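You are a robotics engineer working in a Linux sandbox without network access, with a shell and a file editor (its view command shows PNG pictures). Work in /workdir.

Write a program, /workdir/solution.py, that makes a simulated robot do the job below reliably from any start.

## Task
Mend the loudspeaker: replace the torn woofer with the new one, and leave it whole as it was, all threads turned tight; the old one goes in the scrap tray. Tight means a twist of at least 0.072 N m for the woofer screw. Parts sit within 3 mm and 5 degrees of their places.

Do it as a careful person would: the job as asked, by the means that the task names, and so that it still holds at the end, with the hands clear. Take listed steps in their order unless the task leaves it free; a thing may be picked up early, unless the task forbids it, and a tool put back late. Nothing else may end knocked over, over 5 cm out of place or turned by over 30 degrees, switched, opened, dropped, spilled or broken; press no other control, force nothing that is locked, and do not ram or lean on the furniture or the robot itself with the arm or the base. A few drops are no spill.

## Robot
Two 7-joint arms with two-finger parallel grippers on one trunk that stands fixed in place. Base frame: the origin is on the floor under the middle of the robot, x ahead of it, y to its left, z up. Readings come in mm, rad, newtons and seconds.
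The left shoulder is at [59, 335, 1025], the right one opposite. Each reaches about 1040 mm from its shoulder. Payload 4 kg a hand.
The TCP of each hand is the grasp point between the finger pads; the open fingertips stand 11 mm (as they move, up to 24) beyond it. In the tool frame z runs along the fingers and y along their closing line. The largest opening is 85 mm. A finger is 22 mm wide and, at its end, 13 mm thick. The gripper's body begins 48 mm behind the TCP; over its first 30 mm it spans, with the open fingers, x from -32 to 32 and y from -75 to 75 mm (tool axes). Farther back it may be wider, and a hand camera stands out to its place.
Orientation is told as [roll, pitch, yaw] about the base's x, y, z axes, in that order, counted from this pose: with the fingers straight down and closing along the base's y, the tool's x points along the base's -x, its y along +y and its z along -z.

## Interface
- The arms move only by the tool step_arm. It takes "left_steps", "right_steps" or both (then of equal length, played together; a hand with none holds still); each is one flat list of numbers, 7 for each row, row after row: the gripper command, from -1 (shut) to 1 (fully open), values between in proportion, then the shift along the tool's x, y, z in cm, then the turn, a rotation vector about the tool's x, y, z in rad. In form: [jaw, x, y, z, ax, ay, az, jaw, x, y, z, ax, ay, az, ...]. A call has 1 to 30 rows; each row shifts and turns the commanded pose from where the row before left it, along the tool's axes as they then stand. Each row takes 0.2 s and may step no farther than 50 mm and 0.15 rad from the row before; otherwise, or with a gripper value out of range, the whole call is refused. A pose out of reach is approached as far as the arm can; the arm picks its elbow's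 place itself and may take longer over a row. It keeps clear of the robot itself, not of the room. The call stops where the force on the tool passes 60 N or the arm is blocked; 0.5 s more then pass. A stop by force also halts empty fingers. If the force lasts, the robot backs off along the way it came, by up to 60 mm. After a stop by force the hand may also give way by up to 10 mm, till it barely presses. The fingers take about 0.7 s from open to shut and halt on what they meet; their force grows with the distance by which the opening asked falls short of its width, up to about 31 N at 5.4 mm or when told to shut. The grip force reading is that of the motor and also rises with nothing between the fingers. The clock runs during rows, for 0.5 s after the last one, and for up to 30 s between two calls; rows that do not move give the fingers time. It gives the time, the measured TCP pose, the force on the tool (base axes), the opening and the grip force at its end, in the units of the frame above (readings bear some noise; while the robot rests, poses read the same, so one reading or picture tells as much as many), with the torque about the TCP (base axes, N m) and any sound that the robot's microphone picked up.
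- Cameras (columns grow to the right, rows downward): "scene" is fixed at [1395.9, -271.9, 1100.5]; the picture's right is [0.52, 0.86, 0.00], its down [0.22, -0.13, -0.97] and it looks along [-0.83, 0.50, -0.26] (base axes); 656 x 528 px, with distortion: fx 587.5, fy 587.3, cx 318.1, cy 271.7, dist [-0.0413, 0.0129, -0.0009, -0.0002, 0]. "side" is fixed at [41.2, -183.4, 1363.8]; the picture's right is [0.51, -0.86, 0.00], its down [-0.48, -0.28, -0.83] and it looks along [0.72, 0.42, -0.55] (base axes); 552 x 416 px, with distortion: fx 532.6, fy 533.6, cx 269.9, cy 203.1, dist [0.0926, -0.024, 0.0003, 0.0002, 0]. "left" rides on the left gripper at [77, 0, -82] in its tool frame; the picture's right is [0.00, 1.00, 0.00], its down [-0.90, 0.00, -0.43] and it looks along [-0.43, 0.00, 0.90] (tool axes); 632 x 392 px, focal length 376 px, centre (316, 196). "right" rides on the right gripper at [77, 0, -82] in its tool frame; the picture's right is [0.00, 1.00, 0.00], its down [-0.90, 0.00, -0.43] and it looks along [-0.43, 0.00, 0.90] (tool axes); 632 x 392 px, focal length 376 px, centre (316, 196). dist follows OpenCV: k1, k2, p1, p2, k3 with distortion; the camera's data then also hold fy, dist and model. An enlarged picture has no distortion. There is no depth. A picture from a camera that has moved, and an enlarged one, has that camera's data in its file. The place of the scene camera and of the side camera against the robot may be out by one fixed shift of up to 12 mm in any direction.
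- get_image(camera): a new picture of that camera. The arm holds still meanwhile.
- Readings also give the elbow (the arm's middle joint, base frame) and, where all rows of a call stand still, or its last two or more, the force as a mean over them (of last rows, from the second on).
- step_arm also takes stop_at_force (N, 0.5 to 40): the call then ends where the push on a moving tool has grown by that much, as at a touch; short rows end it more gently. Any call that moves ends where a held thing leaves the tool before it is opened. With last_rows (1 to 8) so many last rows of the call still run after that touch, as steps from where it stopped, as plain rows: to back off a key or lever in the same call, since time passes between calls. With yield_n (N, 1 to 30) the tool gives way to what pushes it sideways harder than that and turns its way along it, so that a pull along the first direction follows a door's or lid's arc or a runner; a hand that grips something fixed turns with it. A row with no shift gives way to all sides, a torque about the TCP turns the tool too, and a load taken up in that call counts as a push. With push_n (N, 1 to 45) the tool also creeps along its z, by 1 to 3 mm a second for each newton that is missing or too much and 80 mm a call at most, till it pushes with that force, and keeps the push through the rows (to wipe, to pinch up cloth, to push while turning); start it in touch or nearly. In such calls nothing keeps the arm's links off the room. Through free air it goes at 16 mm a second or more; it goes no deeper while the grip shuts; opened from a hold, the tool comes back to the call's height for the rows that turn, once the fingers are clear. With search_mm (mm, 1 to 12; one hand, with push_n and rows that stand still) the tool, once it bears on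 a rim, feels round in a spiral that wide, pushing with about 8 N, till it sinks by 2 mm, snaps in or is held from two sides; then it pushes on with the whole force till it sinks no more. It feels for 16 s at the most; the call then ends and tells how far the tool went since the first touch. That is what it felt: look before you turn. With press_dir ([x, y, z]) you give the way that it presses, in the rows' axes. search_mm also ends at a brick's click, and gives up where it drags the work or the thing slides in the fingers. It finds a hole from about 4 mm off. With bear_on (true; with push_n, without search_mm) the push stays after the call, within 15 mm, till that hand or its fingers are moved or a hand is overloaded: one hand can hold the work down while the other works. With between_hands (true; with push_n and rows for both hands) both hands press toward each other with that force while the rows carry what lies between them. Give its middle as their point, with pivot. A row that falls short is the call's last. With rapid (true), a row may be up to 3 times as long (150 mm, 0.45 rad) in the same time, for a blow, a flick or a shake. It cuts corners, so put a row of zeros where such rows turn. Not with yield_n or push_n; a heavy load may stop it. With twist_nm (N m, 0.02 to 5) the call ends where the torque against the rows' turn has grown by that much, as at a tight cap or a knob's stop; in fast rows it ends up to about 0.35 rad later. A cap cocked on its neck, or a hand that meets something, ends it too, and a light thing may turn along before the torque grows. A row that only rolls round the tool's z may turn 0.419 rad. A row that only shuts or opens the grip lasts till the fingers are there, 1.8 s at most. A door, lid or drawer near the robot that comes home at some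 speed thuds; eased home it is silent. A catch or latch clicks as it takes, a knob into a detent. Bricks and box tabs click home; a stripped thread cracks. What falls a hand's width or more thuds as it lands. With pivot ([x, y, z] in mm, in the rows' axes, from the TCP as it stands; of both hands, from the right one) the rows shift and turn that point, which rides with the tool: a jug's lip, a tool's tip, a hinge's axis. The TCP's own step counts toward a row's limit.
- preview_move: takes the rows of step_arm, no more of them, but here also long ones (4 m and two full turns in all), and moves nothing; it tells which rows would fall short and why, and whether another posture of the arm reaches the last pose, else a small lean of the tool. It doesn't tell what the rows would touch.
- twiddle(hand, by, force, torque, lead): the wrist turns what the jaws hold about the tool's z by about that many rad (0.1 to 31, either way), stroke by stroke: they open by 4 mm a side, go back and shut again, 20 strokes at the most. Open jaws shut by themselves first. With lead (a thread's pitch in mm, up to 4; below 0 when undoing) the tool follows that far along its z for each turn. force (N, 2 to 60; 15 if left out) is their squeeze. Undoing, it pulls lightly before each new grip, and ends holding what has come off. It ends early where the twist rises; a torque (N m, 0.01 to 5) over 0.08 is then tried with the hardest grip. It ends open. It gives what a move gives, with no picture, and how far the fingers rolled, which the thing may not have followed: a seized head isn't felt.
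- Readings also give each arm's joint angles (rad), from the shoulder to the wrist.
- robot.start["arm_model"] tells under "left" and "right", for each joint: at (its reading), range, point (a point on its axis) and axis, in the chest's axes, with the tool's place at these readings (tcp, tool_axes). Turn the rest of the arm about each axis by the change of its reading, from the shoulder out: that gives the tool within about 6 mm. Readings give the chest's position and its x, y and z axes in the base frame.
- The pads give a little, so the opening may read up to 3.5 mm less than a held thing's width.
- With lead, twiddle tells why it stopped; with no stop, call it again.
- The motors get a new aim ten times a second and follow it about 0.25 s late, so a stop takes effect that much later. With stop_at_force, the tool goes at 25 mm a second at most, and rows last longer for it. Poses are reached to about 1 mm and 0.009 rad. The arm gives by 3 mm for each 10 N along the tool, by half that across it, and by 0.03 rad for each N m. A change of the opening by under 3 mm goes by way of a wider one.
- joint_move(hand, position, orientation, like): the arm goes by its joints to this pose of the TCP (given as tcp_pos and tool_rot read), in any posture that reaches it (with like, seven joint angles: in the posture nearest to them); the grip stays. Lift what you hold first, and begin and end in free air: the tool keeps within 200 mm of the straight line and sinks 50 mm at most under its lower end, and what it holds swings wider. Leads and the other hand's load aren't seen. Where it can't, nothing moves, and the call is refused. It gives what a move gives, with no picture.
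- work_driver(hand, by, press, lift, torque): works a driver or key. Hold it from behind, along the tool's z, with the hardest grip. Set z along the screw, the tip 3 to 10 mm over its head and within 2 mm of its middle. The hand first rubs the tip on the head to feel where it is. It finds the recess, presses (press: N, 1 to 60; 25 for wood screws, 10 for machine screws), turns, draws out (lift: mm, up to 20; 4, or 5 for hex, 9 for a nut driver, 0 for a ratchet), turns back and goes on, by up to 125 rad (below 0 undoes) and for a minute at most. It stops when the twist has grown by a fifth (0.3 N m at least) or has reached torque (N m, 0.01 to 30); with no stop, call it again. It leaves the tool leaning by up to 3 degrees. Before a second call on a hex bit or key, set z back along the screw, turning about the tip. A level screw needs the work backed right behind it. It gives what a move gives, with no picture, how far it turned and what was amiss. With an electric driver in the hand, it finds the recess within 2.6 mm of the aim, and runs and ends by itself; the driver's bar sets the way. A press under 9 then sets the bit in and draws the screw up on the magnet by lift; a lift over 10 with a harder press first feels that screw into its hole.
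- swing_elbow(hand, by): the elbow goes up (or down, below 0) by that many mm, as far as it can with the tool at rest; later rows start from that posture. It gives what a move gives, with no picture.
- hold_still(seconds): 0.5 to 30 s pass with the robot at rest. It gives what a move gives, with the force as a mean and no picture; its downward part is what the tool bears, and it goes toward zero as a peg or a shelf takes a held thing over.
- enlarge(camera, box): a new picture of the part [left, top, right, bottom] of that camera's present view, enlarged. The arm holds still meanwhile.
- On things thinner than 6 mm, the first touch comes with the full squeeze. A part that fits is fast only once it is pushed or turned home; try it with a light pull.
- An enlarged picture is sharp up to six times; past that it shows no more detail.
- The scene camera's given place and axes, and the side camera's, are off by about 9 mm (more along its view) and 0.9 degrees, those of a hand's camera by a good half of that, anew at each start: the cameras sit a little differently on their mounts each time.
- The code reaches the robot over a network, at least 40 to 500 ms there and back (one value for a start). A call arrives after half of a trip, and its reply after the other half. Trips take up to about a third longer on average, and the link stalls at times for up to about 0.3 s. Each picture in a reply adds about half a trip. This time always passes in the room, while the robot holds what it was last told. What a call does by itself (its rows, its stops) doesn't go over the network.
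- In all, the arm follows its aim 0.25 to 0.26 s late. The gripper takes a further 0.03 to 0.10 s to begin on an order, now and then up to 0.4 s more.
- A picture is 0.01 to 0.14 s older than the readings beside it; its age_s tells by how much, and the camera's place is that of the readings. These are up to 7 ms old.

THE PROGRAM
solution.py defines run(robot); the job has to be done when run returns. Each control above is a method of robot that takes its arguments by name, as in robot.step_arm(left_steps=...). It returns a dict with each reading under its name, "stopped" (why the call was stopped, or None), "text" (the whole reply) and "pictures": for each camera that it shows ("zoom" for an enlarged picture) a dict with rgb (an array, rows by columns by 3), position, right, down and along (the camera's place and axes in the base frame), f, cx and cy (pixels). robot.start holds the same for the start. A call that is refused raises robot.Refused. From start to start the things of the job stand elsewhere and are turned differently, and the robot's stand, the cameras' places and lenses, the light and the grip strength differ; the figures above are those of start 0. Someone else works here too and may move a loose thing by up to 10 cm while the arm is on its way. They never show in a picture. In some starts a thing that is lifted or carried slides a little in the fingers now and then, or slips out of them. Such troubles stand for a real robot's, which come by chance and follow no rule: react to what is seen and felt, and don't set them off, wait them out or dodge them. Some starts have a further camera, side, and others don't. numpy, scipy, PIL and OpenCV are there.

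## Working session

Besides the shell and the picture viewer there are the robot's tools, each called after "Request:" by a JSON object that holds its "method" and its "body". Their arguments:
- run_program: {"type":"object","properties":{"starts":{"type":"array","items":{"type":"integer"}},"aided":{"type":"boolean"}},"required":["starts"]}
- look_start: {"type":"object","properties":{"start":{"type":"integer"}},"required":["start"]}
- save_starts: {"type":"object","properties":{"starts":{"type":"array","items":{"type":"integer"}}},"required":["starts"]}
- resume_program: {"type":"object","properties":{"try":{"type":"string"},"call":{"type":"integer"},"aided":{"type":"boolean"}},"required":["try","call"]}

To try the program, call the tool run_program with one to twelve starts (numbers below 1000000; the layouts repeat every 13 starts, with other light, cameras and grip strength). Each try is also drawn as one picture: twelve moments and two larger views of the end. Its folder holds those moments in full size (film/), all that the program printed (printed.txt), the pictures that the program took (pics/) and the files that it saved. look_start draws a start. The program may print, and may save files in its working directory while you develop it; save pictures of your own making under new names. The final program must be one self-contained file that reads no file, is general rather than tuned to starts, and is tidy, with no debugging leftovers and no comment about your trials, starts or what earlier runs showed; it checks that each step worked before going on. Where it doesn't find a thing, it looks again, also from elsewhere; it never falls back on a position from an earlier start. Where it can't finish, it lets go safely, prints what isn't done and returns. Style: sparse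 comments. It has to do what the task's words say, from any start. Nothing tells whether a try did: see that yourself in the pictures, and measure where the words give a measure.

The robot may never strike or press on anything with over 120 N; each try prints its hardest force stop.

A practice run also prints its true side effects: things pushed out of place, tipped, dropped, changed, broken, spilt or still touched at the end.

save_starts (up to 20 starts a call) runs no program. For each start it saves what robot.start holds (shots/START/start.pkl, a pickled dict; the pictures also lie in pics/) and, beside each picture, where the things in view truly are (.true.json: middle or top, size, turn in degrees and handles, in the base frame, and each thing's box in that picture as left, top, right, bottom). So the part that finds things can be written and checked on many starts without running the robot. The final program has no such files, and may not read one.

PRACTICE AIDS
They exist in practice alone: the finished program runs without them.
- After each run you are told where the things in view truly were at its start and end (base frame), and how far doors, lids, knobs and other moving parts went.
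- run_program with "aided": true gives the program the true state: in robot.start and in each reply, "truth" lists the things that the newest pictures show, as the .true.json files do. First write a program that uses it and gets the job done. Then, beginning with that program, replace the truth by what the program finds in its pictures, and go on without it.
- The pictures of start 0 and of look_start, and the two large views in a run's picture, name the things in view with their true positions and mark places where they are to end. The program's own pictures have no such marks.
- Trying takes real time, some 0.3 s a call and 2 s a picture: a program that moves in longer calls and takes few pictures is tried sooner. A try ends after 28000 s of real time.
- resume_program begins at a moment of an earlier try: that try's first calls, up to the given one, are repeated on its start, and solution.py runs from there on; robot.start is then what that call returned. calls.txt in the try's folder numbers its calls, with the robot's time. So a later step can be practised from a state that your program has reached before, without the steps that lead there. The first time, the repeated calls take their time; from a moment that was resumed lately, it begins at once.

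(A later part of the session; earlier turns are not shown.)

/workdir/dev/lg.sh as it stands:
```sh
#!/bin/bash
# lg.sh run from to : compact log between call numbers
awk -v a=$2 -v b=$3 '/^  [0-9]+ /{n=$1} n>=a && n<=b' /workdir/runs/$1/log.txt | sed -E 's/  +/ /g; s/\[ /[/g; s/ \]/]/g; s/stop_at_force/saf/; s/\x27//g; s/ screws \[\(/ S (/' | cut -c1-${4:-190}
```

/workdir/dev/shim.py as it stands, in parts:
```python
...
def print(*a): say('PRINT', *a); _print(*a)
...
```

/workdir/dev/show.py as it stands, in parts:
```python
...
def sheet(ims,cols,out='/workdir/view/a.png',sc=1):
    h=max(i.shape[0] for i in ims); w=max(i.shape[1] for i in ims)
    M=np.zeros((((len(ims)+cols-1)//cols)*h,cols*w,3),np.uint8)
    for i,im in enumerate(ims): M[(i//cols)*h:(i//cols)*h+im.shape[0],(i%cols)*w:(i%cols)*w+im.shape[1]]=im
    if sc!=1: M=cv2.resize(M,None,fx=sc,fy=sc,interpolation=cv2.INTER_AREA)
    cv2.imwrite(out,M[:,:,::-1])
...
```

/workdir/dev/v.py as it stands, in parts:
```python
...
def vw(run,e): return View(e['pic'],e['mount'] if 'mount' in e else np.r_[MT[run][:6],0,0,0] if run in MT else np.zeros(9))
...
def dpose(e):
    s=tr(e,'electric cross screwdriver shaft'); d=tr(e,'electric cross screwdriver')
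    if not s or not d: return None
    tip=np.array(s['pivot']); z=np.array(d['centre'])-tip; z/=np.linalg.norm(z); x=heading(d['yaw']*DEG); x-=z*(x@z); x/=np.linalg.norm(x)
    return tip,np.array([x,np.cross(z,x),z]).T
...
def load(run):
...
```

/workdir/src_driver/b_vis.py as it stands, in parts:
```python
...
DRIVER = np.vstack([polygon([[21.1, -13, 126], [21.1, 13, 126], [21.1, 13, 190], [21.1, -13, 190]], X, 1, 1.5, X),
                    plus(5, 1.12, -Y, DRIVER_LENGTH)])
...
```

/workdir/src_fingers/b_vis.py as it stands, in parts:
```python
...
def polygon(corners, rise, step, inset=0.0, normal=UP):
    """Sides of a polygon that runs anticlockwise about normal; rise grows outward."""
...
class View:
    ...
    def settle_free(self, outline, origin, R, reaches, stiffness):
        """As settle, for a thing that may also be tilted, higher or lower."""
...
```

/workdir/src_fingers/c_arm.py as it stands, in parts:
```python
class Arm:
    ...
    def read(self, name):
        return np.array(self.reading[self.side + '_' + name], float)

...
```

```bash
cd /workdir && cat src_fingers/d_job.py
```

```text
class Job:
    LOOKOUTS = [(0, 0), (0, -150), (-110, -40), (130, -20), (0, 130), (130, -170), (-110, -190)]
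    CALIBRATION = [(15, 0, 0, 280, 316, 90), (15, 15, 0, 175, 316, 120), (15, -20, 0, 200, 500, 70),
                   (60, 0, 20, 280, 110, 90), (100, 15, 0, 190, 130, 100), (100, -20, 0, 280, 316, 230),
                   (150, 0, -20, 270, 530, 110), (190, 10, 0, 165, 316, 60), (190, -20, 0, 260, 200, 170)]
    HEAD_IN_HAND = np.array([4.5, 0.0, 17.5])
    HELPER_REST = np.array([350.0, -430.0, 1150.0]), attitude(-1.0)
    HAND_REST = np.array([430.0, 200.0, 1150.0]), attitude(0.3)

    def __init__(self, robot):
        self.robot = robot
        self.hand, self.helper = Arm(robot, 'left', 1), Arm(robot, 'right', -1)
        self.mount, self.table = np.zeros(9), 740.0
        self.holding = self.cabinet = None
        self.leftmost = self.hand.aim[0][1] + 70

    # Looking

    def picture(self):
        return View(self.robot.get_image(camera='left')['pictures']['left'], self.mount)

    def enlarged(self, point, reach):
        position, R = self.hand.pose()
        v = (CAMERA_AXES.T @ (R.T @ (point - position) - CAMERA_AT) - self.mount[:3]) @ rot(self.mount[3:6])
        half = np.clip(reach * 376 / v[2], 33, 196)
        column, row = np.clip([316, 196] + 376 * v[:2] / v[2], half, [632 - half, 392 - half])
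        box = [int(column - half), int(row - half), int(column + half), int(row + half)]
        return View(self.robot.enlarge(camera='left', box=box)['pictures']['zoom'], self.mount)

    @staticmethod
    def viewpoint(point, R, distance, column=316, row=120):
        """The hand's pose from which point shows at that pixel."""
        ray = CAMERA_AXES @ [(column - 316) / 376, (row - 196) / 376, 1]
        return point - R @ (CAMERA_AT + distance * ray / np.linalg.norm(ray)), R

    def travel(self, pose, point=FINGERTIPS, clear=255, slack=15):
        """Go to a pose with point at least that high above the table on the way."""
        z = self.table + clear
        position, R = pose
        over = position + max(0.0, z - (position + R @ point)[2]) * UP
        self.hand.go(self.hand.above(point, z), (over, R), pose, slack=slack)

    def overhead(self, point, lean=15, turn=0.0):
        """An attitude with the camera on the far side, from where it looks nearly straight down."""
        toward = radial(point) + turn
        return attitude(toward + np.pi, lean * DEG, toward)

    def scan(self, name, near, height, find):
        """Look from one place after another round near, till find gives the thing's place."""
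        for dx, dy in self.LOOKOUTS:
            middle = np.array([near[0] + dx, min(near[1] + dy, self.leftmost), self.table + height])
            far = apart(middle, SHOULDER)
            if far > 730 and height < CABINET_HEIGHT:
                pose = self.viewpoint(middle, self.overhead(middle, 28), 350)
            else:
                R = attitude(radial(middle) + 0.5, max(-15, (far - 520) / 10) * DEG)
                pose = self.viewpoint(middle, R, 480 - 0.75 * height, row=150)
            self.travel(pose, slack=200)
            place = find(self.picture(), middle)
            if place:
                return place
        raise Trouble(f'{name} is nowhere to be seen')

    def scan_for(self, name, near, height, outline, yaws, grain, enough):
        def find(view, middle):
            place = view.search(outline, middle, 330 - 0.6 * height, yaws, grain)
            return place if place.support > enough else None

        return self.scan(name, near, height, find)

    def spot(self, view, outline, place, enough, yaws, grain=2.0):
        """The place in view of a thing last seen at place, which may have been moved since; else None."""
        found = view.settle(outline, place, (4, 1.5, 1))
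        if found.support < enough:
            found = view.search(outline, place.origin, 130, yaws, grain)
        return found if found.support >= enough else None

    def find_cabinet(self, outline=CABINET, overhead=False):
        yaws = np.arange(0, 360, 6) * DEG
        for attempt in range(4):
            if self.cabinet is None or attempt > 1 and not self.holding:
                self.cabinet = self.scan_for('the loudspeaker', (620, 70), CABINET_HEIGHT, outline, yaws, 3, 0.4)
            middle = self.cabinet.at(0, 40)
            R = self.overhead(middle) if overhead else attitude(radial(middle) + 0.5, 14 * DEG)
            self.travel(self.viewpoint(middle, R, 250 + 40 * attempt), clear=CABINET_HEIGHT + 70, slack=60)
            view = self.picture()
            found = self.spot(view, outline, self.cabinet, 0.4, yaws)
            if found:
                moved, self.cabinet = apart(found.origin, self.cabinet.origin), found
                if moved < 25:
                    return view
        raise Trouble('the loudspeaker cannot be made out')

    def cabinet_stayed(self, view):
        found = view.settle(BOX, self.cabinet, (4, 1.5, 1))
        return found.support > 0.07 and apart(found.origin, self.cabinet.origin) < 3

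    def find_driver(self):
        """The driver stands in its block and shows a white cross on its red top."""
        def find(view, middle):
            rgb, points = view.from_above(middle, 260, 1.0)
            red = np.nan_to_num(rgb[..., 0] - 1.7 * rgb[..., 1] - 10) > 0
            ring = np.float32([[9 < np.hypot(x, y) < 13 for x in range(-13, 14)] for y in range(-13, 14)])
            pale = np.nan_to_num(rgb[..., 1])
            score = cv2.blur(pale, (5, 5)) - cv2.filter2D(pale, -1, ring / ring.sum())
            score *= cv2.filter2D(np.float32(red), -1, ring / ring.sum()) > 0.9
            if score.max() < 30:
                return None
            best = points.reshape(-1, 3)[score.argmax()]
            place = self.enlarged(best, 35).search(CROSS, best, 8, np.arange(0, 90, 15) * DEG, 0.5)
            return place if place.support > 0.7 else None

        return self.scan('the electric driver', (370, 190), DRIVER_HEIGHT, find).origin

    def calibrate(self):
        """Find the camera's true seat and the table's height from several views of the cross on the driver."""
        for _ in range(3):
            self.mount = np.zeros(9)
            cross, sights, offsets = self.find_driver(), [], []
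            for yaw, tilt, roll, distance, column, row in self.CALIBRATION:
                R = rot((radial(cross) + 0.35 + yaw * DEG) * UP) @ rot(-tilt * DEG * Y) @ rot(roll * DEG * X) @ FLIP
                self.hand.go(self.viewpoint(cross, R, distance, column, row), slack=60)
                view = self.enlarged(cross, 35)
                offsets.append(self.hand.pose()[0] - view.tcp)
                place = view.search(CROSS, cross, 25, np.arange(0, 90, 15) * DEG, 0.5)
                if place.support > 0.7:
                    sights.append((view, (view.pixel(place.origin) - view.centre) / view.f))

            def misses(n):
                seen = [((n[6:] - v.eye) @ v.axes - n[:3]) @ rot(n[3:6]) for v, _ in sights]
                errors = [p[:2] - slope * p[2] for p, (_, slope) in zip(seen, sights)]
                return np.concatenate(errors + [n[:3] / 40, n[3:6] / 0.08])

            result = least_squares(misses, [0, 0, 0, 0, 0, 0, *cross], x_scale='jac')
            if len(sights) >= 8 and abs(result.fun[:-6]).max() < 0.7:
                self.mount = np.append(result.x[:6], np.median(offsets, 0))
                self.table = result.x[8] + self.mount[8] - DRIVER_HEIGHT
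                return
        raise Trouble("the hand's camera could not be calibrated")

    # Moving

    def get_ready(self):
        """Both arms go to rest with their elbows up, the right one first."""
        for arm, (position, R) in (self.helper, self.HELPER_REST), (self.hand, self.HAND_REST):
            arm.go(arm.above(np.zeros(3), 1130))
            like = [-arm.sense * radial(position, arm.shoulder), 0.3, 0, 1.3, 0, 1.5, 2.4]
            arm.reading = self.robot.joint_move(hand=arm.side, position=position.tolist(), like=like,
                                                orientation=rotvec(R @ FLIP).tolist())
            arm.aim = arm.pose()

    def feed(self, point, goal, R, start, slack, offsets, force, within):
        """Lower a held thing's point to goal, trying a little aside wherever it stops short."""
        hand, height = self.hand, start
        for offset in offsets:
            hand.put(point, goal + offset + height * UP, R, within)
            hand.feel(-(height + 1) * UP, force, 1.2)
            short = hand.at(point)[2] - goal[2]
            if short < slack:
                return True
            height = short + 2
            hand.rise(2.5)
        return False

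    # The screws

    def screw_attitude(self, head):
        """Beside the tweeter on the near side, the camera is swung away from the tool block."""
        x, y, _ = self.cabinet.local(head)
        return attitude(radial(head) + (1.2 if x < 0 and y > 60 else 0.5), 17 * DEG)

    def see_head(self, head, reach=6):
        """The top of an upright screw, if one shows within reach of that place."""
        view = self.enlarged(head, 14 + reach)
        rgb, points = view.from_above(head, reach + 4, 0.15)
        grey = cv2.GaussianBlur(np.nan_to_num(rgb.mean(2)), (0, 0), 1.5)
        radius = 0.15 * np.hypot(*np.mgrid[-24:25, -24:25])
        rim = cv2.erode(grey, np.uint8(abs(radius - 3.25) < 0.15))
        recess = cv2.filter2D(grey, -1, (radius < 2.3) / np.sum(radius < 2.3))
        score = (rim - recess) / (rim + recess + 20) * (np.linalg.norm(points - head, axis=2) < reach)
        found = view.settle(SCREW_HEAD, Place(points.reshape(-1, 3)[score.argmax()], 0), (0.3, 0.2))
        return found.origin if score.max() + 0.3 * found.support > 0.24 else None

    def look_at_screw(self, spot, reach):
        """Hover over that spot of the cabinet; gives the screw's top as it shows at the spot's height, or None."""
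        self.hand.set_jaw(24)
        head = self.cabinet.at(*spot)
        R = self.screw_attitude(head)
        self.travel((head + 14 * UP - R @ self.HEAD_IN_HAND, R), clear=CABINET_HEIGHT + 45)
        return self.see_head(head, reach)

    def screw_stands(self, corner, height):
        """The screw's top, if it is at that height: seen at a slant, any other would show beside the hole."""
        head = self.look_at_screw((*corner, height), 9)
        return head if head is not None and apart(head, self.cabinet.at(*corner)) < 2 else None

    def straddle(self, corner, height):
        """Set the open fingertips of an upright hand on the flange, either side of a screw.

        Gives that arm and the poses between which a stroke rolls it, the lower one first.
        """
        for _ in range(3):
            self.find_cabinet()
            head = self.screw_stands(corner, height)
            foot = level(self.cabinet.at(*corner) if head is None else head, self.cabinet.origin[2] + FLANGE)
            arm = min(self.hand, self.helper, key=lambda arm: max(UPRIGHT_REACH, apart(foot, arm.shoulder)))
            lean = max(0.0, apart(foot, arm.shoulder) - UPRIGHT_REACH) / HAND_LENGTH
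            low, high = (arm.outward(foot, 3.1 - arm.sense * side * STROKE / 2, lean) for side in (1, -1))
            R, slanted = arm.outward(foot, 3.1 - STROKE / 2, lean), arm.outward(foot, 0.7, 17 * DEG)
            arm.set_jaw(18)
            if arm is self.helper:
                self.travel(self.HAND_REST)
                arm.go((foot + 150 * UP - 100 * heading(radial(foot, arm.shoulder)), slanted),
                       (foot + 30 * UP - slanted @ NAILS, slanted))
            arm.put(NAILS, foot + 13 * UP, R, 1.0, 2)
            if not arm.feel(-10 * UP, 4, 3):
                arm.put(NAILS, foot + 2.5 * UP, R, 0.6)
                if arm.feel(-5 * UP, 2, 0.7) and abs(arm.at(NAILS)[2] - foot[2]) < 2.2:
                    position = level(foot - R @ NAILS, arm.pose()[0][2] + 0.1)
                    return arm, (position, low), (position - PITCH * STROKE / (2 * np.pi) * R[:, 2], high)
            self.withdraw(arm)
        raise Trouble('the fingers could not be set round a screw')

    def withdraw(self, arm):
        arm.grip(20, 2)
        position, R = arm.aim
        arm.go((position + 12 * UP, R), step=8)
        arm.go((position + 12 * UP, arm.outward(position, 0.7, np.arccos(min(1.0, -R[2, 2])))), turn=0.14)
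        arm.go((position + 45 * UP, arm.outward(position, 0.7, 17 * DEG)))
        if arm is self.helper:
            arm.go(self.HELPER_REST)

    def undo(self, corner, strokes):
        arm, low, high = self.straddle(corner, TIGHT_HEAD)
        for _ in range(strokes):
            if not arm.regrip(low):
                break
            arm.play([high], turn=ROLL, rest=0)
        self.withdraw(arm)

    def tighten(self, corner):
        """Run the screw down till the twist rises, then prove that twist in a slow stroke."""
        for _ in range(4):
            (arm, low, high), tight = self.straddle(corner, LOOSE_HEAD), False
            for _ in range(15):
                if not arm.regrip(high):
                    break
                if arm.twist(low, ROLL) and arm.regrip((low[0], low[1] @ rot(-0.6 * UP))):
                    tight = arm.twist(low, 0.03)
                    if tight:
                        break
            self.withdraw(arm)
            if tight and self.screw_stands(corner, TIGHT_HEAD) is not None:
                return
        raise Trouble('a screw did not come tight')

    def pick_screw(self, spot):
        """Take the upright screw whose top is near that spot of the cabinet; gives its tip in the hand's axes."""
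        hand = self.hand
        for attempt in range(6):
            self.find_cabinet()
            head = self.look_at_screw(spot, min(6 + 3 * attempt, 15))
            if head is None:
                continue
            R = self.screw_attitude(head)
            hand.put(self.HEAD_IN_HAND, head + 10 * UP, R, 1.5, 2)
            if hand.feel(-8 * UP, 3, 3):
                continue
            hand.put(self.HEAD_IN_HAND, head, R, 0.7)
            if 7.5 < hand.grip(0) < 10.5:
                self.holding = 'screw'
                position, R = hand.pose()
                tip = R.T @ (head - SCREW_LENGTH * UP - position) * [1, 0, 1]
                if not hand.feel(12 * UP, 6, 3):
                    hand.go(hand.above(tip, self.cabinet.origin[2] + 22), step=15)
                    return tip
            self.release_screw()
        raise Trouble('a screw could not be picked up')

    def carry_screw(self, tip, goal):
        """Bring the screw's tip over goal; gives the tip as it sits in the hand there."""
        hand, R = self.hand, self.screw_attitude(goal)
        self.travel((level(goal, self.cabinet.origin[2] + 8) - R @ tip, R), tip, CABINET_HEIGHT + 22)
        expected = hand.at(tip) + SCREW_LENGTH * UP
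        head = self.see_head(expected)
        self.cabinet_stayed(self.picture())
        if head is None or hand.read('width') < 3:
            raise Slipped('the screw is not in the hand as it should be')
        return tip

    def release_screw(self):
        self.hand.grip(24)
        self.holding = None
        self.hand.rise(14, 7)

    def park_screw(self, corner):
        """Stand the undone screw on the cabinet, beside the tweeter; gives the spot of its top."""
        hand = self.hand
        tip = self.pick_screw((*corner, LOOSE_HEAD))
        spot = self.cabinet.at(*PARKING[corner])
        tip = self.carry_screw(tip, spot)
        hand.put(tip, spot + 2 * UP, self.screw_attitude(spot), 1.5, 2)
        hand.feel(-4 * UP, 1.5, 0.7)
        self.release_screw()
        head = self.see_head(spot + SCREW_LENGTH * UP)
        if head is None:
            raise Slipped('the screw did not stay upright')
        return self.cabinet.local(head)

    def insert_screw(self, spot, corner):
        for _ in range(3):
            tip = self.pick_screw(spot)
            goal = self.cabinet.at(*corner, LOOSE_HEAD - SCREW_LENGTH)
            tip = self.carry_screw(tip, goal)
            if not self.feed(tip, goal, self.screw_attitude(goal), 9, 1.5, around(0.8, 13), 1.5, 0.4):
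                raise Trouble('a screw did not go into its hole')
            self.release_screw()
            head = self.see_head(goal + SCREW_LENGTH * UP)
            if head is not None and apart(head, goal) < 1.8:
                return
            spot = (*corner, LOOSE_HEAD + 3)
        raise Trouble('a screw does not sit in its hole')

    # The woofers

    def lift_woofer(self, outline, place, yaws, attitude_for):
        """Take a woofer by its plug; gives its middle and axes in the hand's axes."""
        hand = self.hand
        for attempt in range(5):
            R = attitude_for(place)
            hand.set_jaw(34)
            self.travel((place.at(z=36 + 60 * (attempt % 2)) - R @ FINGERTIPS, R))
            found = self.spot(self.picture(), outline, place, 0.45, yaws)
            if not found:
                if attempt:
                    place = self.scan_for('the woofer', place.origin, place.origin[2] - self.table, outline, yaws, 2, 0.7)
                continue
            moved, place = apart(found.origin, place.origin), found
            if moved > 6:
                continue
            R = attitude_for(place)
            hand.go((place.at(z=24) - R @ FINGERTIPS, R), step=15)
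            if hand.feel(-20 * UP, 4, 4):
                continue
            hand.put(FINGERTIPS, place.at(z=2), R, 0.6, 3)
            if not 16 < hand.grip(0) < 23:
                hand.grip(34)
                continue
            self.holding = 'woofer'
            position, R = hand.pose()
            held = R.T @ (place.origin - position), R.T @ place.R
            if hand.feel(12 * UP, 14, 3):
                raise Trouble('the woofer does not come free')
            hand.rise(50, 10)
            return held
        raise Trouble('the woofer could not be taken')

    def measure_woofer(self, view, held):
        origin, R, support = view.settle_free(WOOFER, *view.in_room(*held), (5, 1.5, 0.7), 0.05)
        if support < 0.4:
            raise Slipped('the woofer is not in the hand as it should be')
        return view.in_hand(origin, R)

    def carry(self, point, target, R):
        z = self.table + CABINET_HEIGHT + SCREW_LENGTH + WOOFER_HEIGHT + 18
        self.hand.go(self.hand.above(point, z), (level(target, z) - R @ point, R), step=25)

    def release_woofer(self):
        self.hand.grip(34)
        self.holding = None
        self.hand.rise(45)

    def scrap_old_woofer(self):
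        hand, yaws = self.hand, np.arange(0, 90, 6) * DEG
        tray = self.scan_for('the scrap tray', self.cabinet.origin + [190, -20, 0], TRAY_HEIGHT, TRAY, yaws, 3, 0.45)
        self.find_cabinet(overhead=True)
        old = Place(self.cabinet.at(z=FLANGE), self.cabinet.yaw)
        held = self.lift_woofer(CONE, old, [old.yaw], lambda place: self.overhead(place.origin, 28))
        for _ in range(3):
            goal = level(tray.origin - 18 * heading(radial(tray.origin)), self.table + TRAY_FLOOR + WOOFER_HEIGHT)
            R = self.overhead(goal, 28)
            self.carry(held[0], goal, R)
            hand.go((goal + 70 * UP - R @ held[0], R), step=25)
            found = self.spot(self.picture(), TRAY, tray, 0.25, yaws, 3)
            if found and apart(found.origin, tray.origin) < 15:
                break
            tray = found or tray
        else:
            raise Trouble('the scrap tray cannot be made out')
        hand.feel(-62 * UP, 4, 5)
        hand.feel(-14 * UP, 3, 2)
        self.release_woofer()
        if self.picture().search(CONE, goal, 40, [0], 1.0).support < 0.35:
            raise Trouble('the torn woofer is not seen in the tray')

    def fit_new_woofer(self):
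        hand, yaws = self.hand, np.arange(0, 90, 6) * DEG
        self.find_cabinet(OPEN_CABINET, overhead=True)
        new = self.scan_for('the new woofer', self.cabinet.origin - [220, 50, 0], WOOFER_HEIGHT, WOOFER, yaws, 2, 0.7)
        toward = radial(self.cabinet.origin)

        def attitude_for(place):
            turn = wrap(self.cabinet.yaw - place.yaw, np.pi / 2)
            return attitude(toward - turn + np.pi, 15 * DEG, toward - turn)

        held = self.lift_woofer(WOOFER, new, yaws, attitude_for)
        nominal = attitude(toward + np.pi, 15 * DEG, toward)

        def square(held):
            axis = nominal @ held[1][:, 0]
            yaw = np.arctan2(axis[1], axis[0])
            return rot((yaw + wrap(self.cabinet.yaw - yaw, np.pi / 2)) * UP) @ held[1].T

        for _ in range(4):
            self.carry(held[0], self.cabinet.origin, square(held))
            view = self.picture()
            held = self.measure_woofer(view, held)
            found = self.spot(view, BOX, self.cabinet, 0.25, self.cabinet.yaw + np.arange(-30, 31, 5) * DEG)
            if not found or apart(found.origin, self.cabinet.origin) > 2:
                self.cabinet = found or self.cabinet
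                continue
            goal, R = self.cabinet.at(z=FLANGE), square(held)
            hand.put(held[0], goal + (WOOFER_HEIGHT + 5) * UP, R, 1.0, 2)
            if hand.feel((6 - WOOFER_HEIGHT) * UP, 3, 4):
                continue
            if self.feed(held[0], goal, R, 5, 1.2, around(0.8, 5), 3, 0.4):
                break
        else:
            raise Trouble('the new woofer did not go into its seat')
        self.release_woofer()
        view = self.find_cabinet(overhead=True)
        cone = view.settle(CONE, Place(self.cabinet.at(z=FLANGE), 0))
        if cone.support < 0.6 or apart(cone.origin, self.cabinet.origin) > 2:
            raise Trouble('the new woofer does not sit in its place')

    def mend(self):
        self.get_ready()
        self.calibrate()
        self.find_cabinet()
        for corner in CORNERS:
            self.undo(corner, 11)
        parked = [self.park_screw(corner) for corner in PARKING]
        self.scrap_old_woofer()
        self.fit_new_woofer()
        for corner in reversed(PARKING):
            self.insert_screw(parked.pop(), corner)
        for corner in CORNERS:
            self.tighten(corner)
        self.find_cabinet()
        self.hand.rise(60)


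def run(robot):
    job = Job(robot)
    try:
        job.mend()
        print('done')
    except (Trouble, robot.Refused) as trouble:
        print('not done:', trouble)
```

View /workdir/start0/pics/000_scene.png

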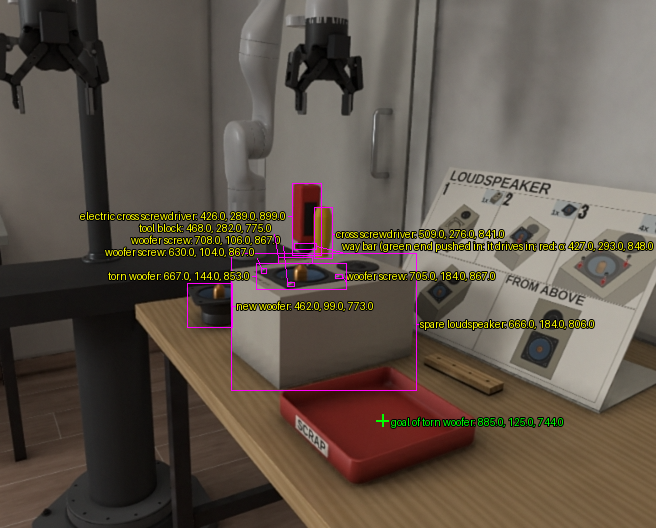

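```bash
cd /workdir && ls runs/026_start55 | head; ls runs | grep 026; python dev/slides.py 026; dev/lg.sh 026_start55 30 75 200; cat dev/show.py
```

```text
calls.txt
data.pkl
film
film.png
log.txt
pics
printed.txt
solution.py
026_start46
026_start47
026_start48
026_start49
026_start50
026_start51
026_start52
026_start53
026_start54
026_start55
026_start56
026_start58
026_start46 | take [ 83.6 1. 189.2] 38:green_shows [-3.7 -0.5 4.3] S120 [-0.55 0.47] true ( ([-0.21, 0.67, 0.01]), 1) S279 [ 0.88 -0.16] true ( ([0.05, 0.15, 0.21]), 0) | take [ 88.2 -0.2 186.4] 336:tighten [ 4.7 0.7 -3.1] 349:set_way [-9. -0.4 8.3]
026_start47 | take [ 83. 0. 188.6] S107 [-0.56 -0.48] true ( ([ 0.13, -0.05, -0.46]), 0) S126 [-0.85 -0.27] true ( ([-0.5 , 0.08, 0.14]), 1) S145 [1.23 0.58] true ( ([ 1.13, -0.19, 0.64]), 0) S295 [-0.66 0.67] true ( ([-0.49, 0.67, 0.04]), 0) | take [ 89.1 0.9 187.7] !!315 ['heard: thud', 'stopped in row 16 (left hand): the held thing left t
026_start48 | take [ 84.2 1.4 188.8] | take [ 81.5 4.2 190.1]
026_start49 | take [ 85.5 1.4 188.5] 72:undo [-3. -1.2 5.9] | take [ 84.6 0.2 188.3] 390:tighten [-3.7 -0.4 5.4] 402:set_way [-3.8 -0.8 7.3]
026_start50 | take [ 82.8 1.3 189.7] S128 [0.88 0.11] true ( ([ 0.61, 0.08, -0.57]), 1) S148 [-0.54 -0.65] true ( ([-0.34, -0.73, -0.47]), 0) S168 [-0.74 -1.16] true ( ([-0.17, -0.98, -0.67]), 0)
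026_start51 | take [ 84.9 1.5 188. ] 131:stow_driver [-1.1 -0.8 1.1] S196 [2.15 0.86] true ( ([1.61, 0.19, 1.31]), 3) S362 [-0.88 -0.56] true ( ([ 0.06, -0.51, -0.3 ]), 0) | take [ 79.7 -0.2 191. ]
026_start52 | take [ 84.7 1.5 188.2] W205 [1.2 1.2 0.2] tilt [-0.1 -0.38] S286 [0.89 0.28] true ( ([-0.5 , 0.34, 0.83]), 0) | take [ 80.6 3.4 190.6]
026_start53 | take [ 83.8 1.7 188.8] S292 [ 0.82 -0.14] true ( ([-0.09, -0.11, -0.18]), 1) | take [ 81.1 0.2 189.3]
026_start54 | take [ 84. 0.2 189.7] 66:undo [ 1.8 0.3 -1. ] S242 [ 1.6 -0.53] true ( ([ 0.67, -0.32, 0.32]), 1) !!264 ['stopped in row 5 (left hand): the held thing left the tool; the com
026_start55 | take [ 84. 0.9 189.4] S179 [1.3 0.88] true ( ([0.95, 0.14, 0.33]), 1) M247:fit_new_woofer/lift_woofer new woofer [-20. 56. 0.] S325 [1.3 0.6] true ( ([-0.5 , 0.53, 1.03]), 1) | take [ 84.1 2. 189.5]
026_start56 | take [ 84.7 1. 189.3] S227 [ 0.75 -0.4 ] true ( ([-0.29, -0.03, 0.31]), 1) S251 [ 1.07 -0.42] true ( ([-0.06, 0.06, 1.41]), 0) | take [ 84.6 -4.1 189. ] 324:set_way [-6.9 4.1 7.2] 348:tighten [-6.8 0. 6.5] 370:tighten [ 1.9 0.2 -0.9] 372:tighten [-4.5 -0.3 6.4] 381:tighten [ 2.3 0.1 -1. ] 404:tighten [ 12.3 -1.4 -18.2] 407:tighten [-5.3 0.6 5. ]
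026_start58 | take [ 83.7 1.2 188.5] 44:undo [-4.4 -0.8 8.1] S121 [-0.93 -0.36] true ( ([-0.32, 0.4 , -0.22]), 0) W200 [-1.2 0.1 3.2] tilt [-0.06 -0.73] S291 [-1.5 -0.06] true ( ([ 0.1 , 0.47, -0.82]), 1) | take [ 82.5 0.2 189.7] !!309 ['heard: thud, thud, thud, thud', 'stopped in row 16 (left hand): the
 30 53 take_driver l 2 [440.2 233.3 992.7] F [0.6 0.6 -0.9] Tz -0.05 w 70.4 
 31 get_image take_driver
# free DRIVER [439.63 230.73 745.69] sup 0.95
 32 54 take_driver l 2 [439.2 232.1 987.8] F [0.1 0.2 0.] Tz -0.01 w 70.4 
 33 57 take_driver l 8 {saf: 5} [438.2 230.9 954.2] F [-0.6 0.1 0.4] Tz 0.02 w 70.4 
 34 58 take_driver l 2 [438.5 230. 952.3] F [0.8 0.4 -1.2] Tz -0.01 w 70.4 
 35 59 take_driver l 2 [438.1 230.8 952.4] F [-0.4 -0.8 1.1] Tz -0.02 w 70.4 
 36 60 take_driver l 2 [438.9 231.4 952.3] F [0.1 -0.1 -0.8] Tz 0.0 w 70.4 
# put miss [0.02 -0.1 -0.38]
 37 62 take_driver l 5 [439.1 231.7 953.3] F [-0.1 0.2 0.4] Tz -0.02 w 41.9 
 38 65 take_driver l 9 [438.4 231.4 1047.1] F [0.1 -0.6 -3.3] Tz 0.03 w 41.9 
 39 get_image take_driver
# free DRIVER [438.52 230.48 839.78] sup 0.96
# driver [84.03 0.92 189.42] [-0.41 -0. -0.91] err [0.52 0.48 -0.22]
 40 70 take_driver l 22 [341.3 -0.5 1086.7] F [-0.2 0.5 -3.] Tz 0.02 w 41.9 
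# dock [439.4 230.97 810.17] 21.746141020636525
 41 get_image green_shows
# free DRIVER [341.39 1.28 879.23] sup 0.95
# driver [84.19 0.91 189.54] [-0.41 -0. -0.91] err [0.39 0.28 0.23]
 42 get_image set_way/green_shows
# free DRIVER [341.39 1.34 879.32] sup 0.95
# driver [84.18 0.92 189.54] [-0.41 -0. -0.91] err [0.39 0.34 0.31]
 43 75 undo/seat_bit/find_cabinet l 18 [624.2 -11.6 1121.6] F [-0.2 -0.3 -3.] Tz 0.01 w 41.9 
 44 get_image undo/seat_bit/find_cabinet
# settle CABINET [682.13 102.12 870.17] -0.2 sup 0.57
# cabinet [682.13 102.12 870.17] -0.22 sup 0.57 err [0.13 0.12 0.17] 0.0 S ([-39.0, -39.3, -3.2], 0), ([-39.3, 38.7, -3.2], 0), ([39.0, -39.0, -3.2], 0), ([38.7, 39.0, -3.2], 0)]
# free DRIVER [625.15 -10.42 914.52] sup 1.00
# driver [84.05 0.89 189.42] [-0.41 -0. -0.91] err [0.15 0.58 0.52]
 45 78 undo/seat_bit l 7 [642.9 142.9 1093.8] F [0.8 0.1 -3.9] Tz 0.01 w 41.9 
 46 get_image undo/seat_bit
# free DRIVER [642.28 142.17 886.62] sup 1.00
# driver [84.04 0.92 189.42] [-0.41 -0. -0.91] err [0.28 0.17 0.62]
# settle BOX [682.68 102.38 870.17] -0.0 sup 0.41
 47 79 undo/seat_bit l 2 [643.6 142.1 1085.5] F [0.3 0.6 -3.8] Tz 0.02 w 41.9 
# put miss [-0.68 0.11 -0.9]
 48 81 undo/seat_bit l 7 {push_n: 3} [643.8 141.9 1080.4] F [0.6 -0.9 2.4] Tz 0.02 w 41.9 
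# tip [-0.08 0.02 3.]
 49 86 undo l 20 {push_n: 13} [643.1 141.6 1084.9] F [-1. 0.8 9.3] Tz 0.04 w 41.9 
# tip [0.71 -0.23 7.5]
 50 88 undo l 6 {push_n: 13} [643.2 141.7 1084.9] F [-1. 0. 9.5] Tz -0.02 w 41.9 
# tip [0.81 -0.13 7.5]
 51 90 undo/draw_bit l 7 [644. 142.6 1105.3] F [0.8 -0.2 -2.9] Tz 0.02 w 41.9 
 52 92 undo/seat_bit/find_cabinet l 7 [623.4 -11.9 1124.8] F [-0.1 -1. -3.2] Tz -0.04 w 41.9 
 53 get_image undo/seat_bit/find_cabinet
# settle CABINET [682.17 101.94 870.17] -0.2 sup 0.57
# cabinet [682.17 101.94 870.17] -0.18 sup 0.57 err [0.17 -0.06 0.17] 0.0 S ([-39.0, -39.1, -3.2], 0), ([-39.3, 38.9, 1.8], 0), ([39.0, -38.8, -3.2], 0), ([38.7, 39.2, -3.2], 0)]
# free DRIVER [622.9 -11.54 917.73] sup 0.96
# driver [84.3 0.99 189.32] [-0.41 -0.01 -0.91] err [-0.1 0.46 -0.27]
 54 94 undo/seat_bit l 7 [721.3 61.6 1091.8] F [-0.1 -0.6 -4.] Tz -0.01 w 41.9 
 55 get_image undo/seat_bit
# free DRIVER [723.25 62.67 884.73] sup 0.96
# driver [84.33 0.99 189.32] [-0.41 -0.01 -0.91] err [0.25 -0.33 -0.27]
# settle BOX [682.48 102.38 870.17] 0.0 sup 0.30
 56 96 undo/seat_bit l 2 [721.5 63.5 1086.6] F [-0.6 0.1 -3.1] Tz 0.01 w 41.9 
# put miss [0.48 0.55 0.18]
 57 98 undo/seat_bit l 7 {push_n: 3} [720.7 63.3 1080.4] F [0.2 0.4 3.8] Tz 0.02 w 41.9 
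# tip [0.33 0.29 2.98]
 58 102 undo l 20 {push_n: 13} [720.5 63.3 1084.9] F [-1.3 0.6 9.9] Tz -0.04 w 41.9 
# tip [0.61 0.01 7.48]
 59 104 undo l 6 {push_n: 13} [720.6 63.4 1084.8] F [-1.4 0.2 8.9] Tz -0.01 w 41.9 
# tip [0.71 0.11 7.38]
 60 106 undo/draw_bit l 7 [721.5 63.3 1104.7] F [-0.2 -0.3 -2.6] Tz 0.0 w 41.9 
 61 108 undo/seat_bit/find_cabinet l 7 [623.8 -14.2 1122.5] F [-0.6 -0.8 -3.1] Tz 0.02 w 41.9 
 62 get_image undo/seat_bit/find_cabinet
# settle CABINET [681.78 102.06 870.17] -0.1 sup 0.58
# cabinet [681.78 102.06 870.17] -0.13 sup 0.58 err [-0.22 0.06 0.17] 0.0 S ([-38.7, -39.1, -3.2], 0), ([-38.9, 38.9, 1.8], 0), ([39.3, -39.0, 1.8], 0), ([39.1, 39.0, -3.2], 0)]
# free DRIVER [623.39 -14.65 915.15] sup 0.96
# driver [84.42 1.07 189.26] [-0.41 -0.01 -0.91] err [-0.61 0.35 0.15]
 63 111 undo/seat_bit l 8 [719.3 142.7 1094.1] F [0.1 0.3 -3.] Tz 0.01 w 41.9 
 64 get_image undo/seat_bit
# free DRIVER [719.27 142.42 886.85] sup 0.96
# driver [84.47 1.08 189.26] [-0.41 -0.01 -0.91] err [0.27 0.42 -0.15]
# settle BOX [682.2 102.38 870.17] 0.0 sup 0.28
 65 113 undo/seat_bit l 2 [720.2 141.4 1085.8] F [0.5 0.2 -3.3] Tz 0.0 w 41.9 
# put miss [-0.56 0.21 -0.63]
 66 115 undo/seat_bit l 7 {push_n: 3} [720.5 141.9 1080.3] F [0.3 -0.9 3.5] Tz -0.03 w 41.9 
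# tip [0.71 0.43 2.87]
 67 120 undo l 20 {push_n: 13} [719.4 141.4 1085.1] F [-0.2 0.7 10.5] Tz 0.0 w 41.9 
# tip [0.4 0.19 7.68]
 68 121 undo l 6 {push_n: 13} [719.8 141.4 1085.1] F [-0.5 0.5 9.7] Tz -0.02 w 41.9 
# tip [0.8 0.19 7.68]
 69 124 undo/draw_bit l 7 [720.1 140.9 1104.9] F [0.2 0.3 -3.2] Tz 0.01 w 41.9 
 70 126 undo/seat_bit/find_cabinet l 8 [622.6 -11. 1121.6] F [0.9 0.3 -3.] Tz 0.01 w 41.9 
 71 get_image undo/seat_bit/find_cabinet
# settle CABINET [681.98 102.04 870.17] -0.2 sup 0.58
# cabinet [681.98 102.04 870.17] -0.19 sup 0.58 err [-0.02 0.04 0.17] 0.0 S ([-38.8, -39.2, -3.2], 0), ([-39.1, 38.8, 1.8], 0), ([39.2, -38.9, 1.8], 0), ([38.9, 39.1, 1.8], 0)]
# free DRIVER [621.77 -10.96 914.55] sup 0.96
# driver [84.43 0.99 189.28] [-0.41 -0.01 -0.91] err [-0.23 0.04 -0.45]
 72 128 undo/seat_bit l 5 [644.5 63.6 1096.2] F [1.2 -0.1 -3.5] Tz -0.04 w 41.9 
 73 get_image undo/seat_bit
# free DRIVER [644.51 64.2 888.97] sup 0.96
# driver [84.42 1.02 189.27] [-0.41 -0.01 -0.91] err [0.51 0.2 -0.03]
# settle BOX [682.58 102.36 870.17] -0.0 sup 0.47
 74 129 undo/seat_bit l 2 [641.9 61.6 1086.1] F [0.5 0.3 -3.2] Tz 0.0 w 41.9 
 75 130 undo/seat_bit l 2 [642.4 63.2 1085.6] F [-0.7 -0.4 -2.9] Tz 0.02 w 41.9 
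# put miss [-0.63 0.46 -0.82]
import pickle,sys,cv2,numpy as np
def load(run): return pickle.load(open(f'/workdir/runs/{run}/data.pkl','rb'))
def sheet(ims,cols,out='/workdir/view/a.png',sc=1):
    h=max(i.shape[0] for i in ims); w=max(i.shape[1] for i in ims)
    M=np.zeros((((len(ims)+cols-1)//cols)*h,cols*w,3),np.uint8)
    for i,im in enumerate(ims): M[(i//cols)*h:(i//cols)*h+im.shape[0],(i%cols)*w:(i%cols)*w+im.shape[1]]=im
    if sc!=1: M=cv2.resize(M,None,fx=sc,fy=sc,interpolation=cv2.INTER_AREA)
    cv2.imwrite(out,M[:,:,::-1])
if __name__=='__main__':
    ims=[]
    for run in sys.argv[1].split(','):
        L=load(run)
        for tag in sys.argv[2].split(','):
            ims+= [e['pic']['rgb'] for e in L if e['tag']==tag][:1]
    sheet(ims,int(sys.argv[3]),sc=float(sys.argv[4]) if len(sys.argv)>4 else 1)
```

```bash
cd /workdir && cp src_driver/*.py src/ && cat > /tmp/a.py <<'E'
exec(open('/workdir/dev/v.py').read())
L=load('026_start55')
ims=[]
for e in L:
    if e['n'] in (31,39,44,46):
        ims.append(np.array(e['pic']['rgb']))
sheet(ims,2)
E
python /tmp/a.py
```

```text
(no output)
```

View /workdir/view/a.png

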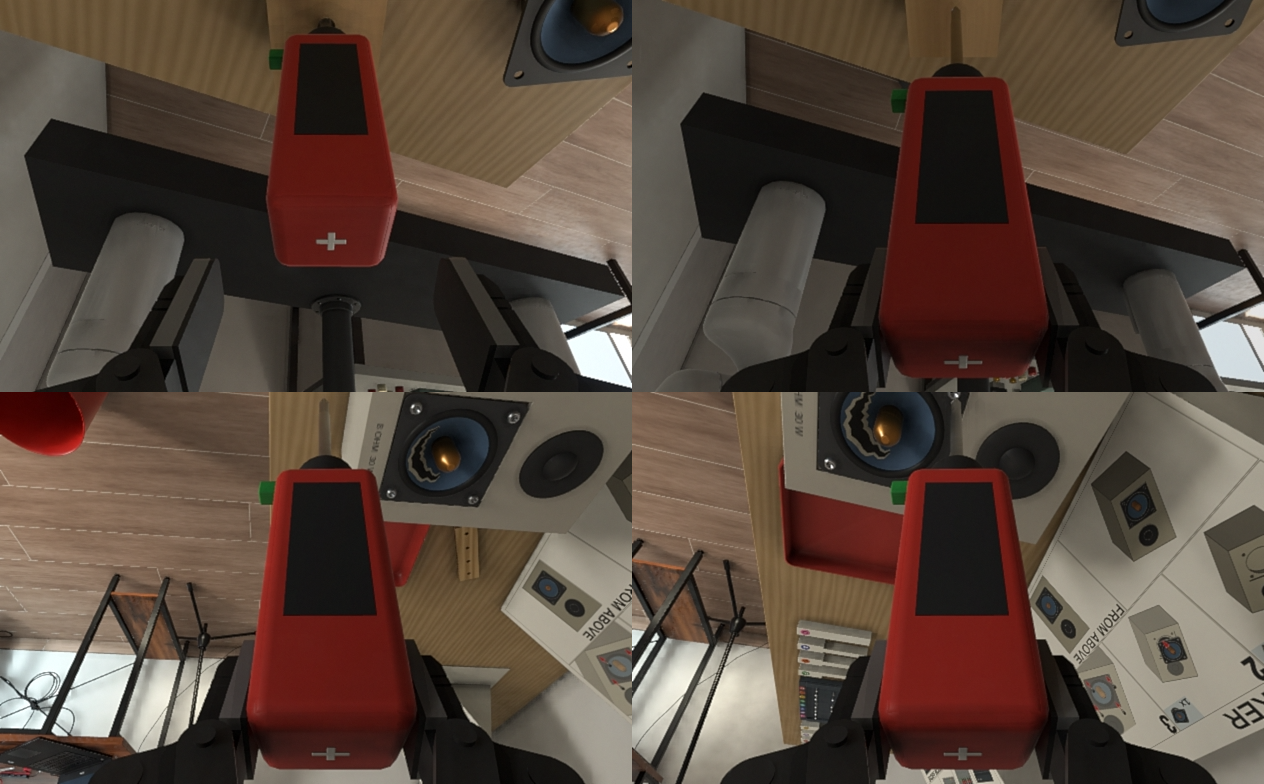

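```bash
cd /workdir && cat > /tmp/a.py <<'E'
exec(open('/workdir/dev/v.py').read())
PANEL=polygon([[21.1, -13, 126], [21.1, 13, 126], [21.1, 13, 190], [21.1, -13, 190]], X, 1, 1.5, X)
for s in (46,48,49,50,51,52,53,55,56):
    run='026_start%d'%s
    L=load(run); E=[];F=[];G=[]
    for e in L:
        if e['kind']=='get_image' and ('seat_bit' in e['tag']):
            d=dpose(e)
            if d is None: continue
            v=vw(run,e)
            a=v.settle_free(DRIVER,*d,(4,1.5,0.7),0.02); b=v.settle_free(PANEL,*d,(4,1.5,0.7),0.02)
            if a[2]<0.7: continue
            E.append(d[1].T@(a[0]-d[0])); F.append(d[1].T@(b[0]-d[0])); G.append(F[-1]-E[-1])
    E,F,G=map(np.array,(E,F,G))
    print(s,len(E),'both',E.mean(0),E.std(0),'panel',F.mean(0),F.std(0),'diff sd',G.std(0))
e=[e for e in L if e['kind']=='enlarge'][0]; print(e['pic']['rgb'].shape,e['pic']['f'])
E
python /tmp/a.py; python - <<'E'
import json,glob
for s in range(13):
    f=glob.glob(f'/workdir/shots/{s}/**/*scene*.true.json',recursive=True)
    if not f: continue
    T=json.load(open(f[0])); T=T if isinstance(T,list) else T.get('things',T)
    d={t['name']:t for t in T}
    print(s,[(n[:8],[round(x) for x in d[n].get('centre',d[n].get('top'))[:2]],d[n].get('yaw')) for n in ('spare loudspeaker','new woofer','electric cross screwdriver','tool block','cross screwdriver','scrap tray','screw stand','leaflet') if n in d])
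print(d['tool block'],d['electric cross screwdriver'],d.get('new woofer'),[t for t in T if 'bar' in t['name']])
E
```

```text
46 16 both [-0.53 -0.15 -0.34] [0.35 0.28 0.34] panel [-0.17  0.01 -0.97] [0.33 0.26 0.34] diff sd [0.12 0.05 0.11]
48 18 both [-0.    0.21 -0.15] [0.29 0.29 0.3 ] panel [ 0.34  0.22 -0.59] [0.3  0.29 0.29] diff sd [0.05 0.03 0.03]
49 18 both [ 0.42  0.19 -1.08] [0.32 0.34 0.36] panel [ 0.47  0.2  -1.16] [0.33 0.33 0.32] diff sd [0.11 0.02 0.18]
50 8 both [-0.12  0.33 -0.18] [0.41 0.25 0.21] panel [ 0.11  0.3  -0.69] [0.42 0.22 0.17] diff sd [0.08 0.06 0.11]
51 16 both [ 0.01 -0.22 -0.42] [0.27 0.24 0.38] panel [ 0.25 -0.19 -0.68] [0.26 0.24 0.38] diff sd [0.12 0.04 0.13]
52 16 both [-0.63  0.09 -0.35] [0.35 0.33 0.27] panel [-0.32  0.1  -0.72] [0.36 0.33 0.27] diff sd [0.06 0.05 0.04]
53 17 both [0.43 0.11 0.09] [0.29 0.28 0.34] panel [ 0.65  0.19 -0.17] [0.29 0.28 0.33] diff sd [0.03 0.02 0.03]
55 16 both [-0.21 -0.23  0.14] [0.36 0.28 0.4 ] panel [ 0.11 -0.26 -0.26] [0.34 0.28 0.38] diff sd [0.07 0.02 0.05]
56 22 both [ 0.24  0.2  -0.14] [0.35 0.36 0.35] panel [ 0.27  0.2  -0.17] [0.36 0.36 0.34] diff sd [0.07 0.03 0.08]
(392, 632, 3) 1733.9
0 [('spare lo', [666, 184], 2.0), ('new woof', [462, 99], -99.0), ('electric', [426, 289], -8.0), ('tool blo', [468, 282], -8.0), ('cross sc', [509, 276], -8.0), ('scrap tr', [885, 125], 0.0)]
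1 [('spare lo', [634, 93], 2.0), ('new woof', [437, -4], 90.0), ('electric', [362, 232], 5.0), ('tool blo', [404, 235], 5.0), ('cross sc', [445, 238], 5.0), ('scrap tr', [835, 25], 0.0), ('leaflet', [816, 370], -6.0)]
2 [('spare lo', [627, 62], 3.0), ('new woof', [450, 13], 150.0), ('electric', [353, 166], 34.0), ('tool blo', [388, 188], 34.0), ('cross sc', [423, 211], 34.0), ('scrap tr', [835, 25], 0.0)]
3 [('spare lo', [682, 142], 0.0), ('new woof', [503, 65], -152.0), ('electric', [439, 231], 22.0), ('tool blo', [479, 246], 22.0), ('cross sc', [517, 261], 22.0), ('scrap tr', [885, 75], 0.0)]
4 [('spare lo', [633, 41], -10.0), ('new woof', [409, -37], -136.0), ('electric', [380, 166], -2.0), ('tool blo', [422, 163], -2.0), ('cross sc', [463, 161], -2.0), ('scrap tr', [835, -25], 0.0)]
5 [('spare lo', [567, -24], -2.0), ('new woof', [325, -67], -56.0), ('electric', [302, 128], -22.0), ('tool blo', [341, 112], -22.0), ('cross sc', [379, 96], -22.0), ('scrap tr', [785, -75], 0.0), ('leaflet', [692, 236], -7.0)]
6 [('spare lo', [639, 80], 0.0), ('new woof', [441, 21], -177.0), ('electric', [379, 214], -16.0), ('tool blo', [419, 202], -16.0), ('cross sc', [459, 191], -16.0), ('scrap tr', [835, 25], 0.0), ('leaflet', [731, 419], -9.0)]
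7 [('spare lo', [628, 111], -5.0), ('new woof', [397, 51], -85.0), ('electric', [362, 248], -14.0), ('tool blo', [403, 237], -14.0), ('cross sc', [443, 227], -14.0), ('scrap tr', [835, 75], 0.0), ('leaflet', [762, 408], -7.0)]
8 [('spare lo', [634, 77], -10.0), ('new woof', [408, 4], 174.0), ('electric', [376, 206], 26.0), ('tool blo', [414, 224], 26.0), ('cross sc', [451, 242], 26.0), ('scrap tr', [835, 25], 0.0), ('screw st', [816, 147], 4.0), ('leaflet', [759, 353], -8.0)]
9 [('spare lo', [640, 227], -5.0), ('new woof', [401, 87], 69.0), ('electric', [346, 206], -1.0), ('tool blo', [388, 204], -1.0), ('cross sc', [429, 204], -1.0), ('scrap tr', [835, 125], 0.0), ('leaflet', [672, 508], 11.0)]
10 [('spare lo', [634, 25], 10.0), ('new woof', [376, -28], -70.0), ('electric', [379, 178], -16.0), ('tool blo', [419, 166], -16.0), ('cross sc', [459, 154], -16.0), ('scrap tr', [835, -25], 0.0)]
11 [('spare lo', [646, 46], 6.0), ('new woof', [379, -31], 40.0), ('electric', [350, 110], 25.0), ('tool blo', [389, 127], 25.0), ('cross sc', [426, 144], 25.0), ('scrap tr', [835, 25], 0.0), ('leaflet', [728, 390], -17.0)]
12 [('spare lo', [646, 226], -5.0), ('new woof', [409, 104], -173.0), ('electric', [353, 263], 15.0), ('tool blo', [394, 273], 15.0), ('cross sc', [434, 284], 15.0), ('scrap tr', [835, 125], 0.0)]
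{'name': 'tool block', 'centre': [394.0, 273.0, 775.0], 'size': [190.0, 70.0, 70.0], 'yaw': 15.0, 'tilt': 0, 'foot_top_z': [740.0, 810.0], 'box': [34, 227, 181, 348]} {'name': 'electric cross screwdriver', 'centre': [353.0, 263.0, 899.0], 'size': [42.0, 42.0, 134.0], 'yaw': 15.0, 'tilt': 0, 'foot_top_z': [832.0, 966.0], 'box': [20, 236, 85, 302]} {'name': 'new woofer', 'centre': [409.0, 104.0, 773.0], 'size': [98.0, 98.0, 67.0], 'yaw': -173.0, 'tilt': 0, 'foot_top_z': [740.0, 807.0], 'box': [105, 344, 194, 436]} [{'name': 'way bar (green end pushed in: it drives in; red: o', 'centre': [352.0, 268.0, 848.0], 'moves': 'slides', 'axis': [0.27, -0.96, 0.01], 'now': -5.0, 'shut_open': [-5.0, 5.0], 'box': [71, 293, 79, 301]}]
```

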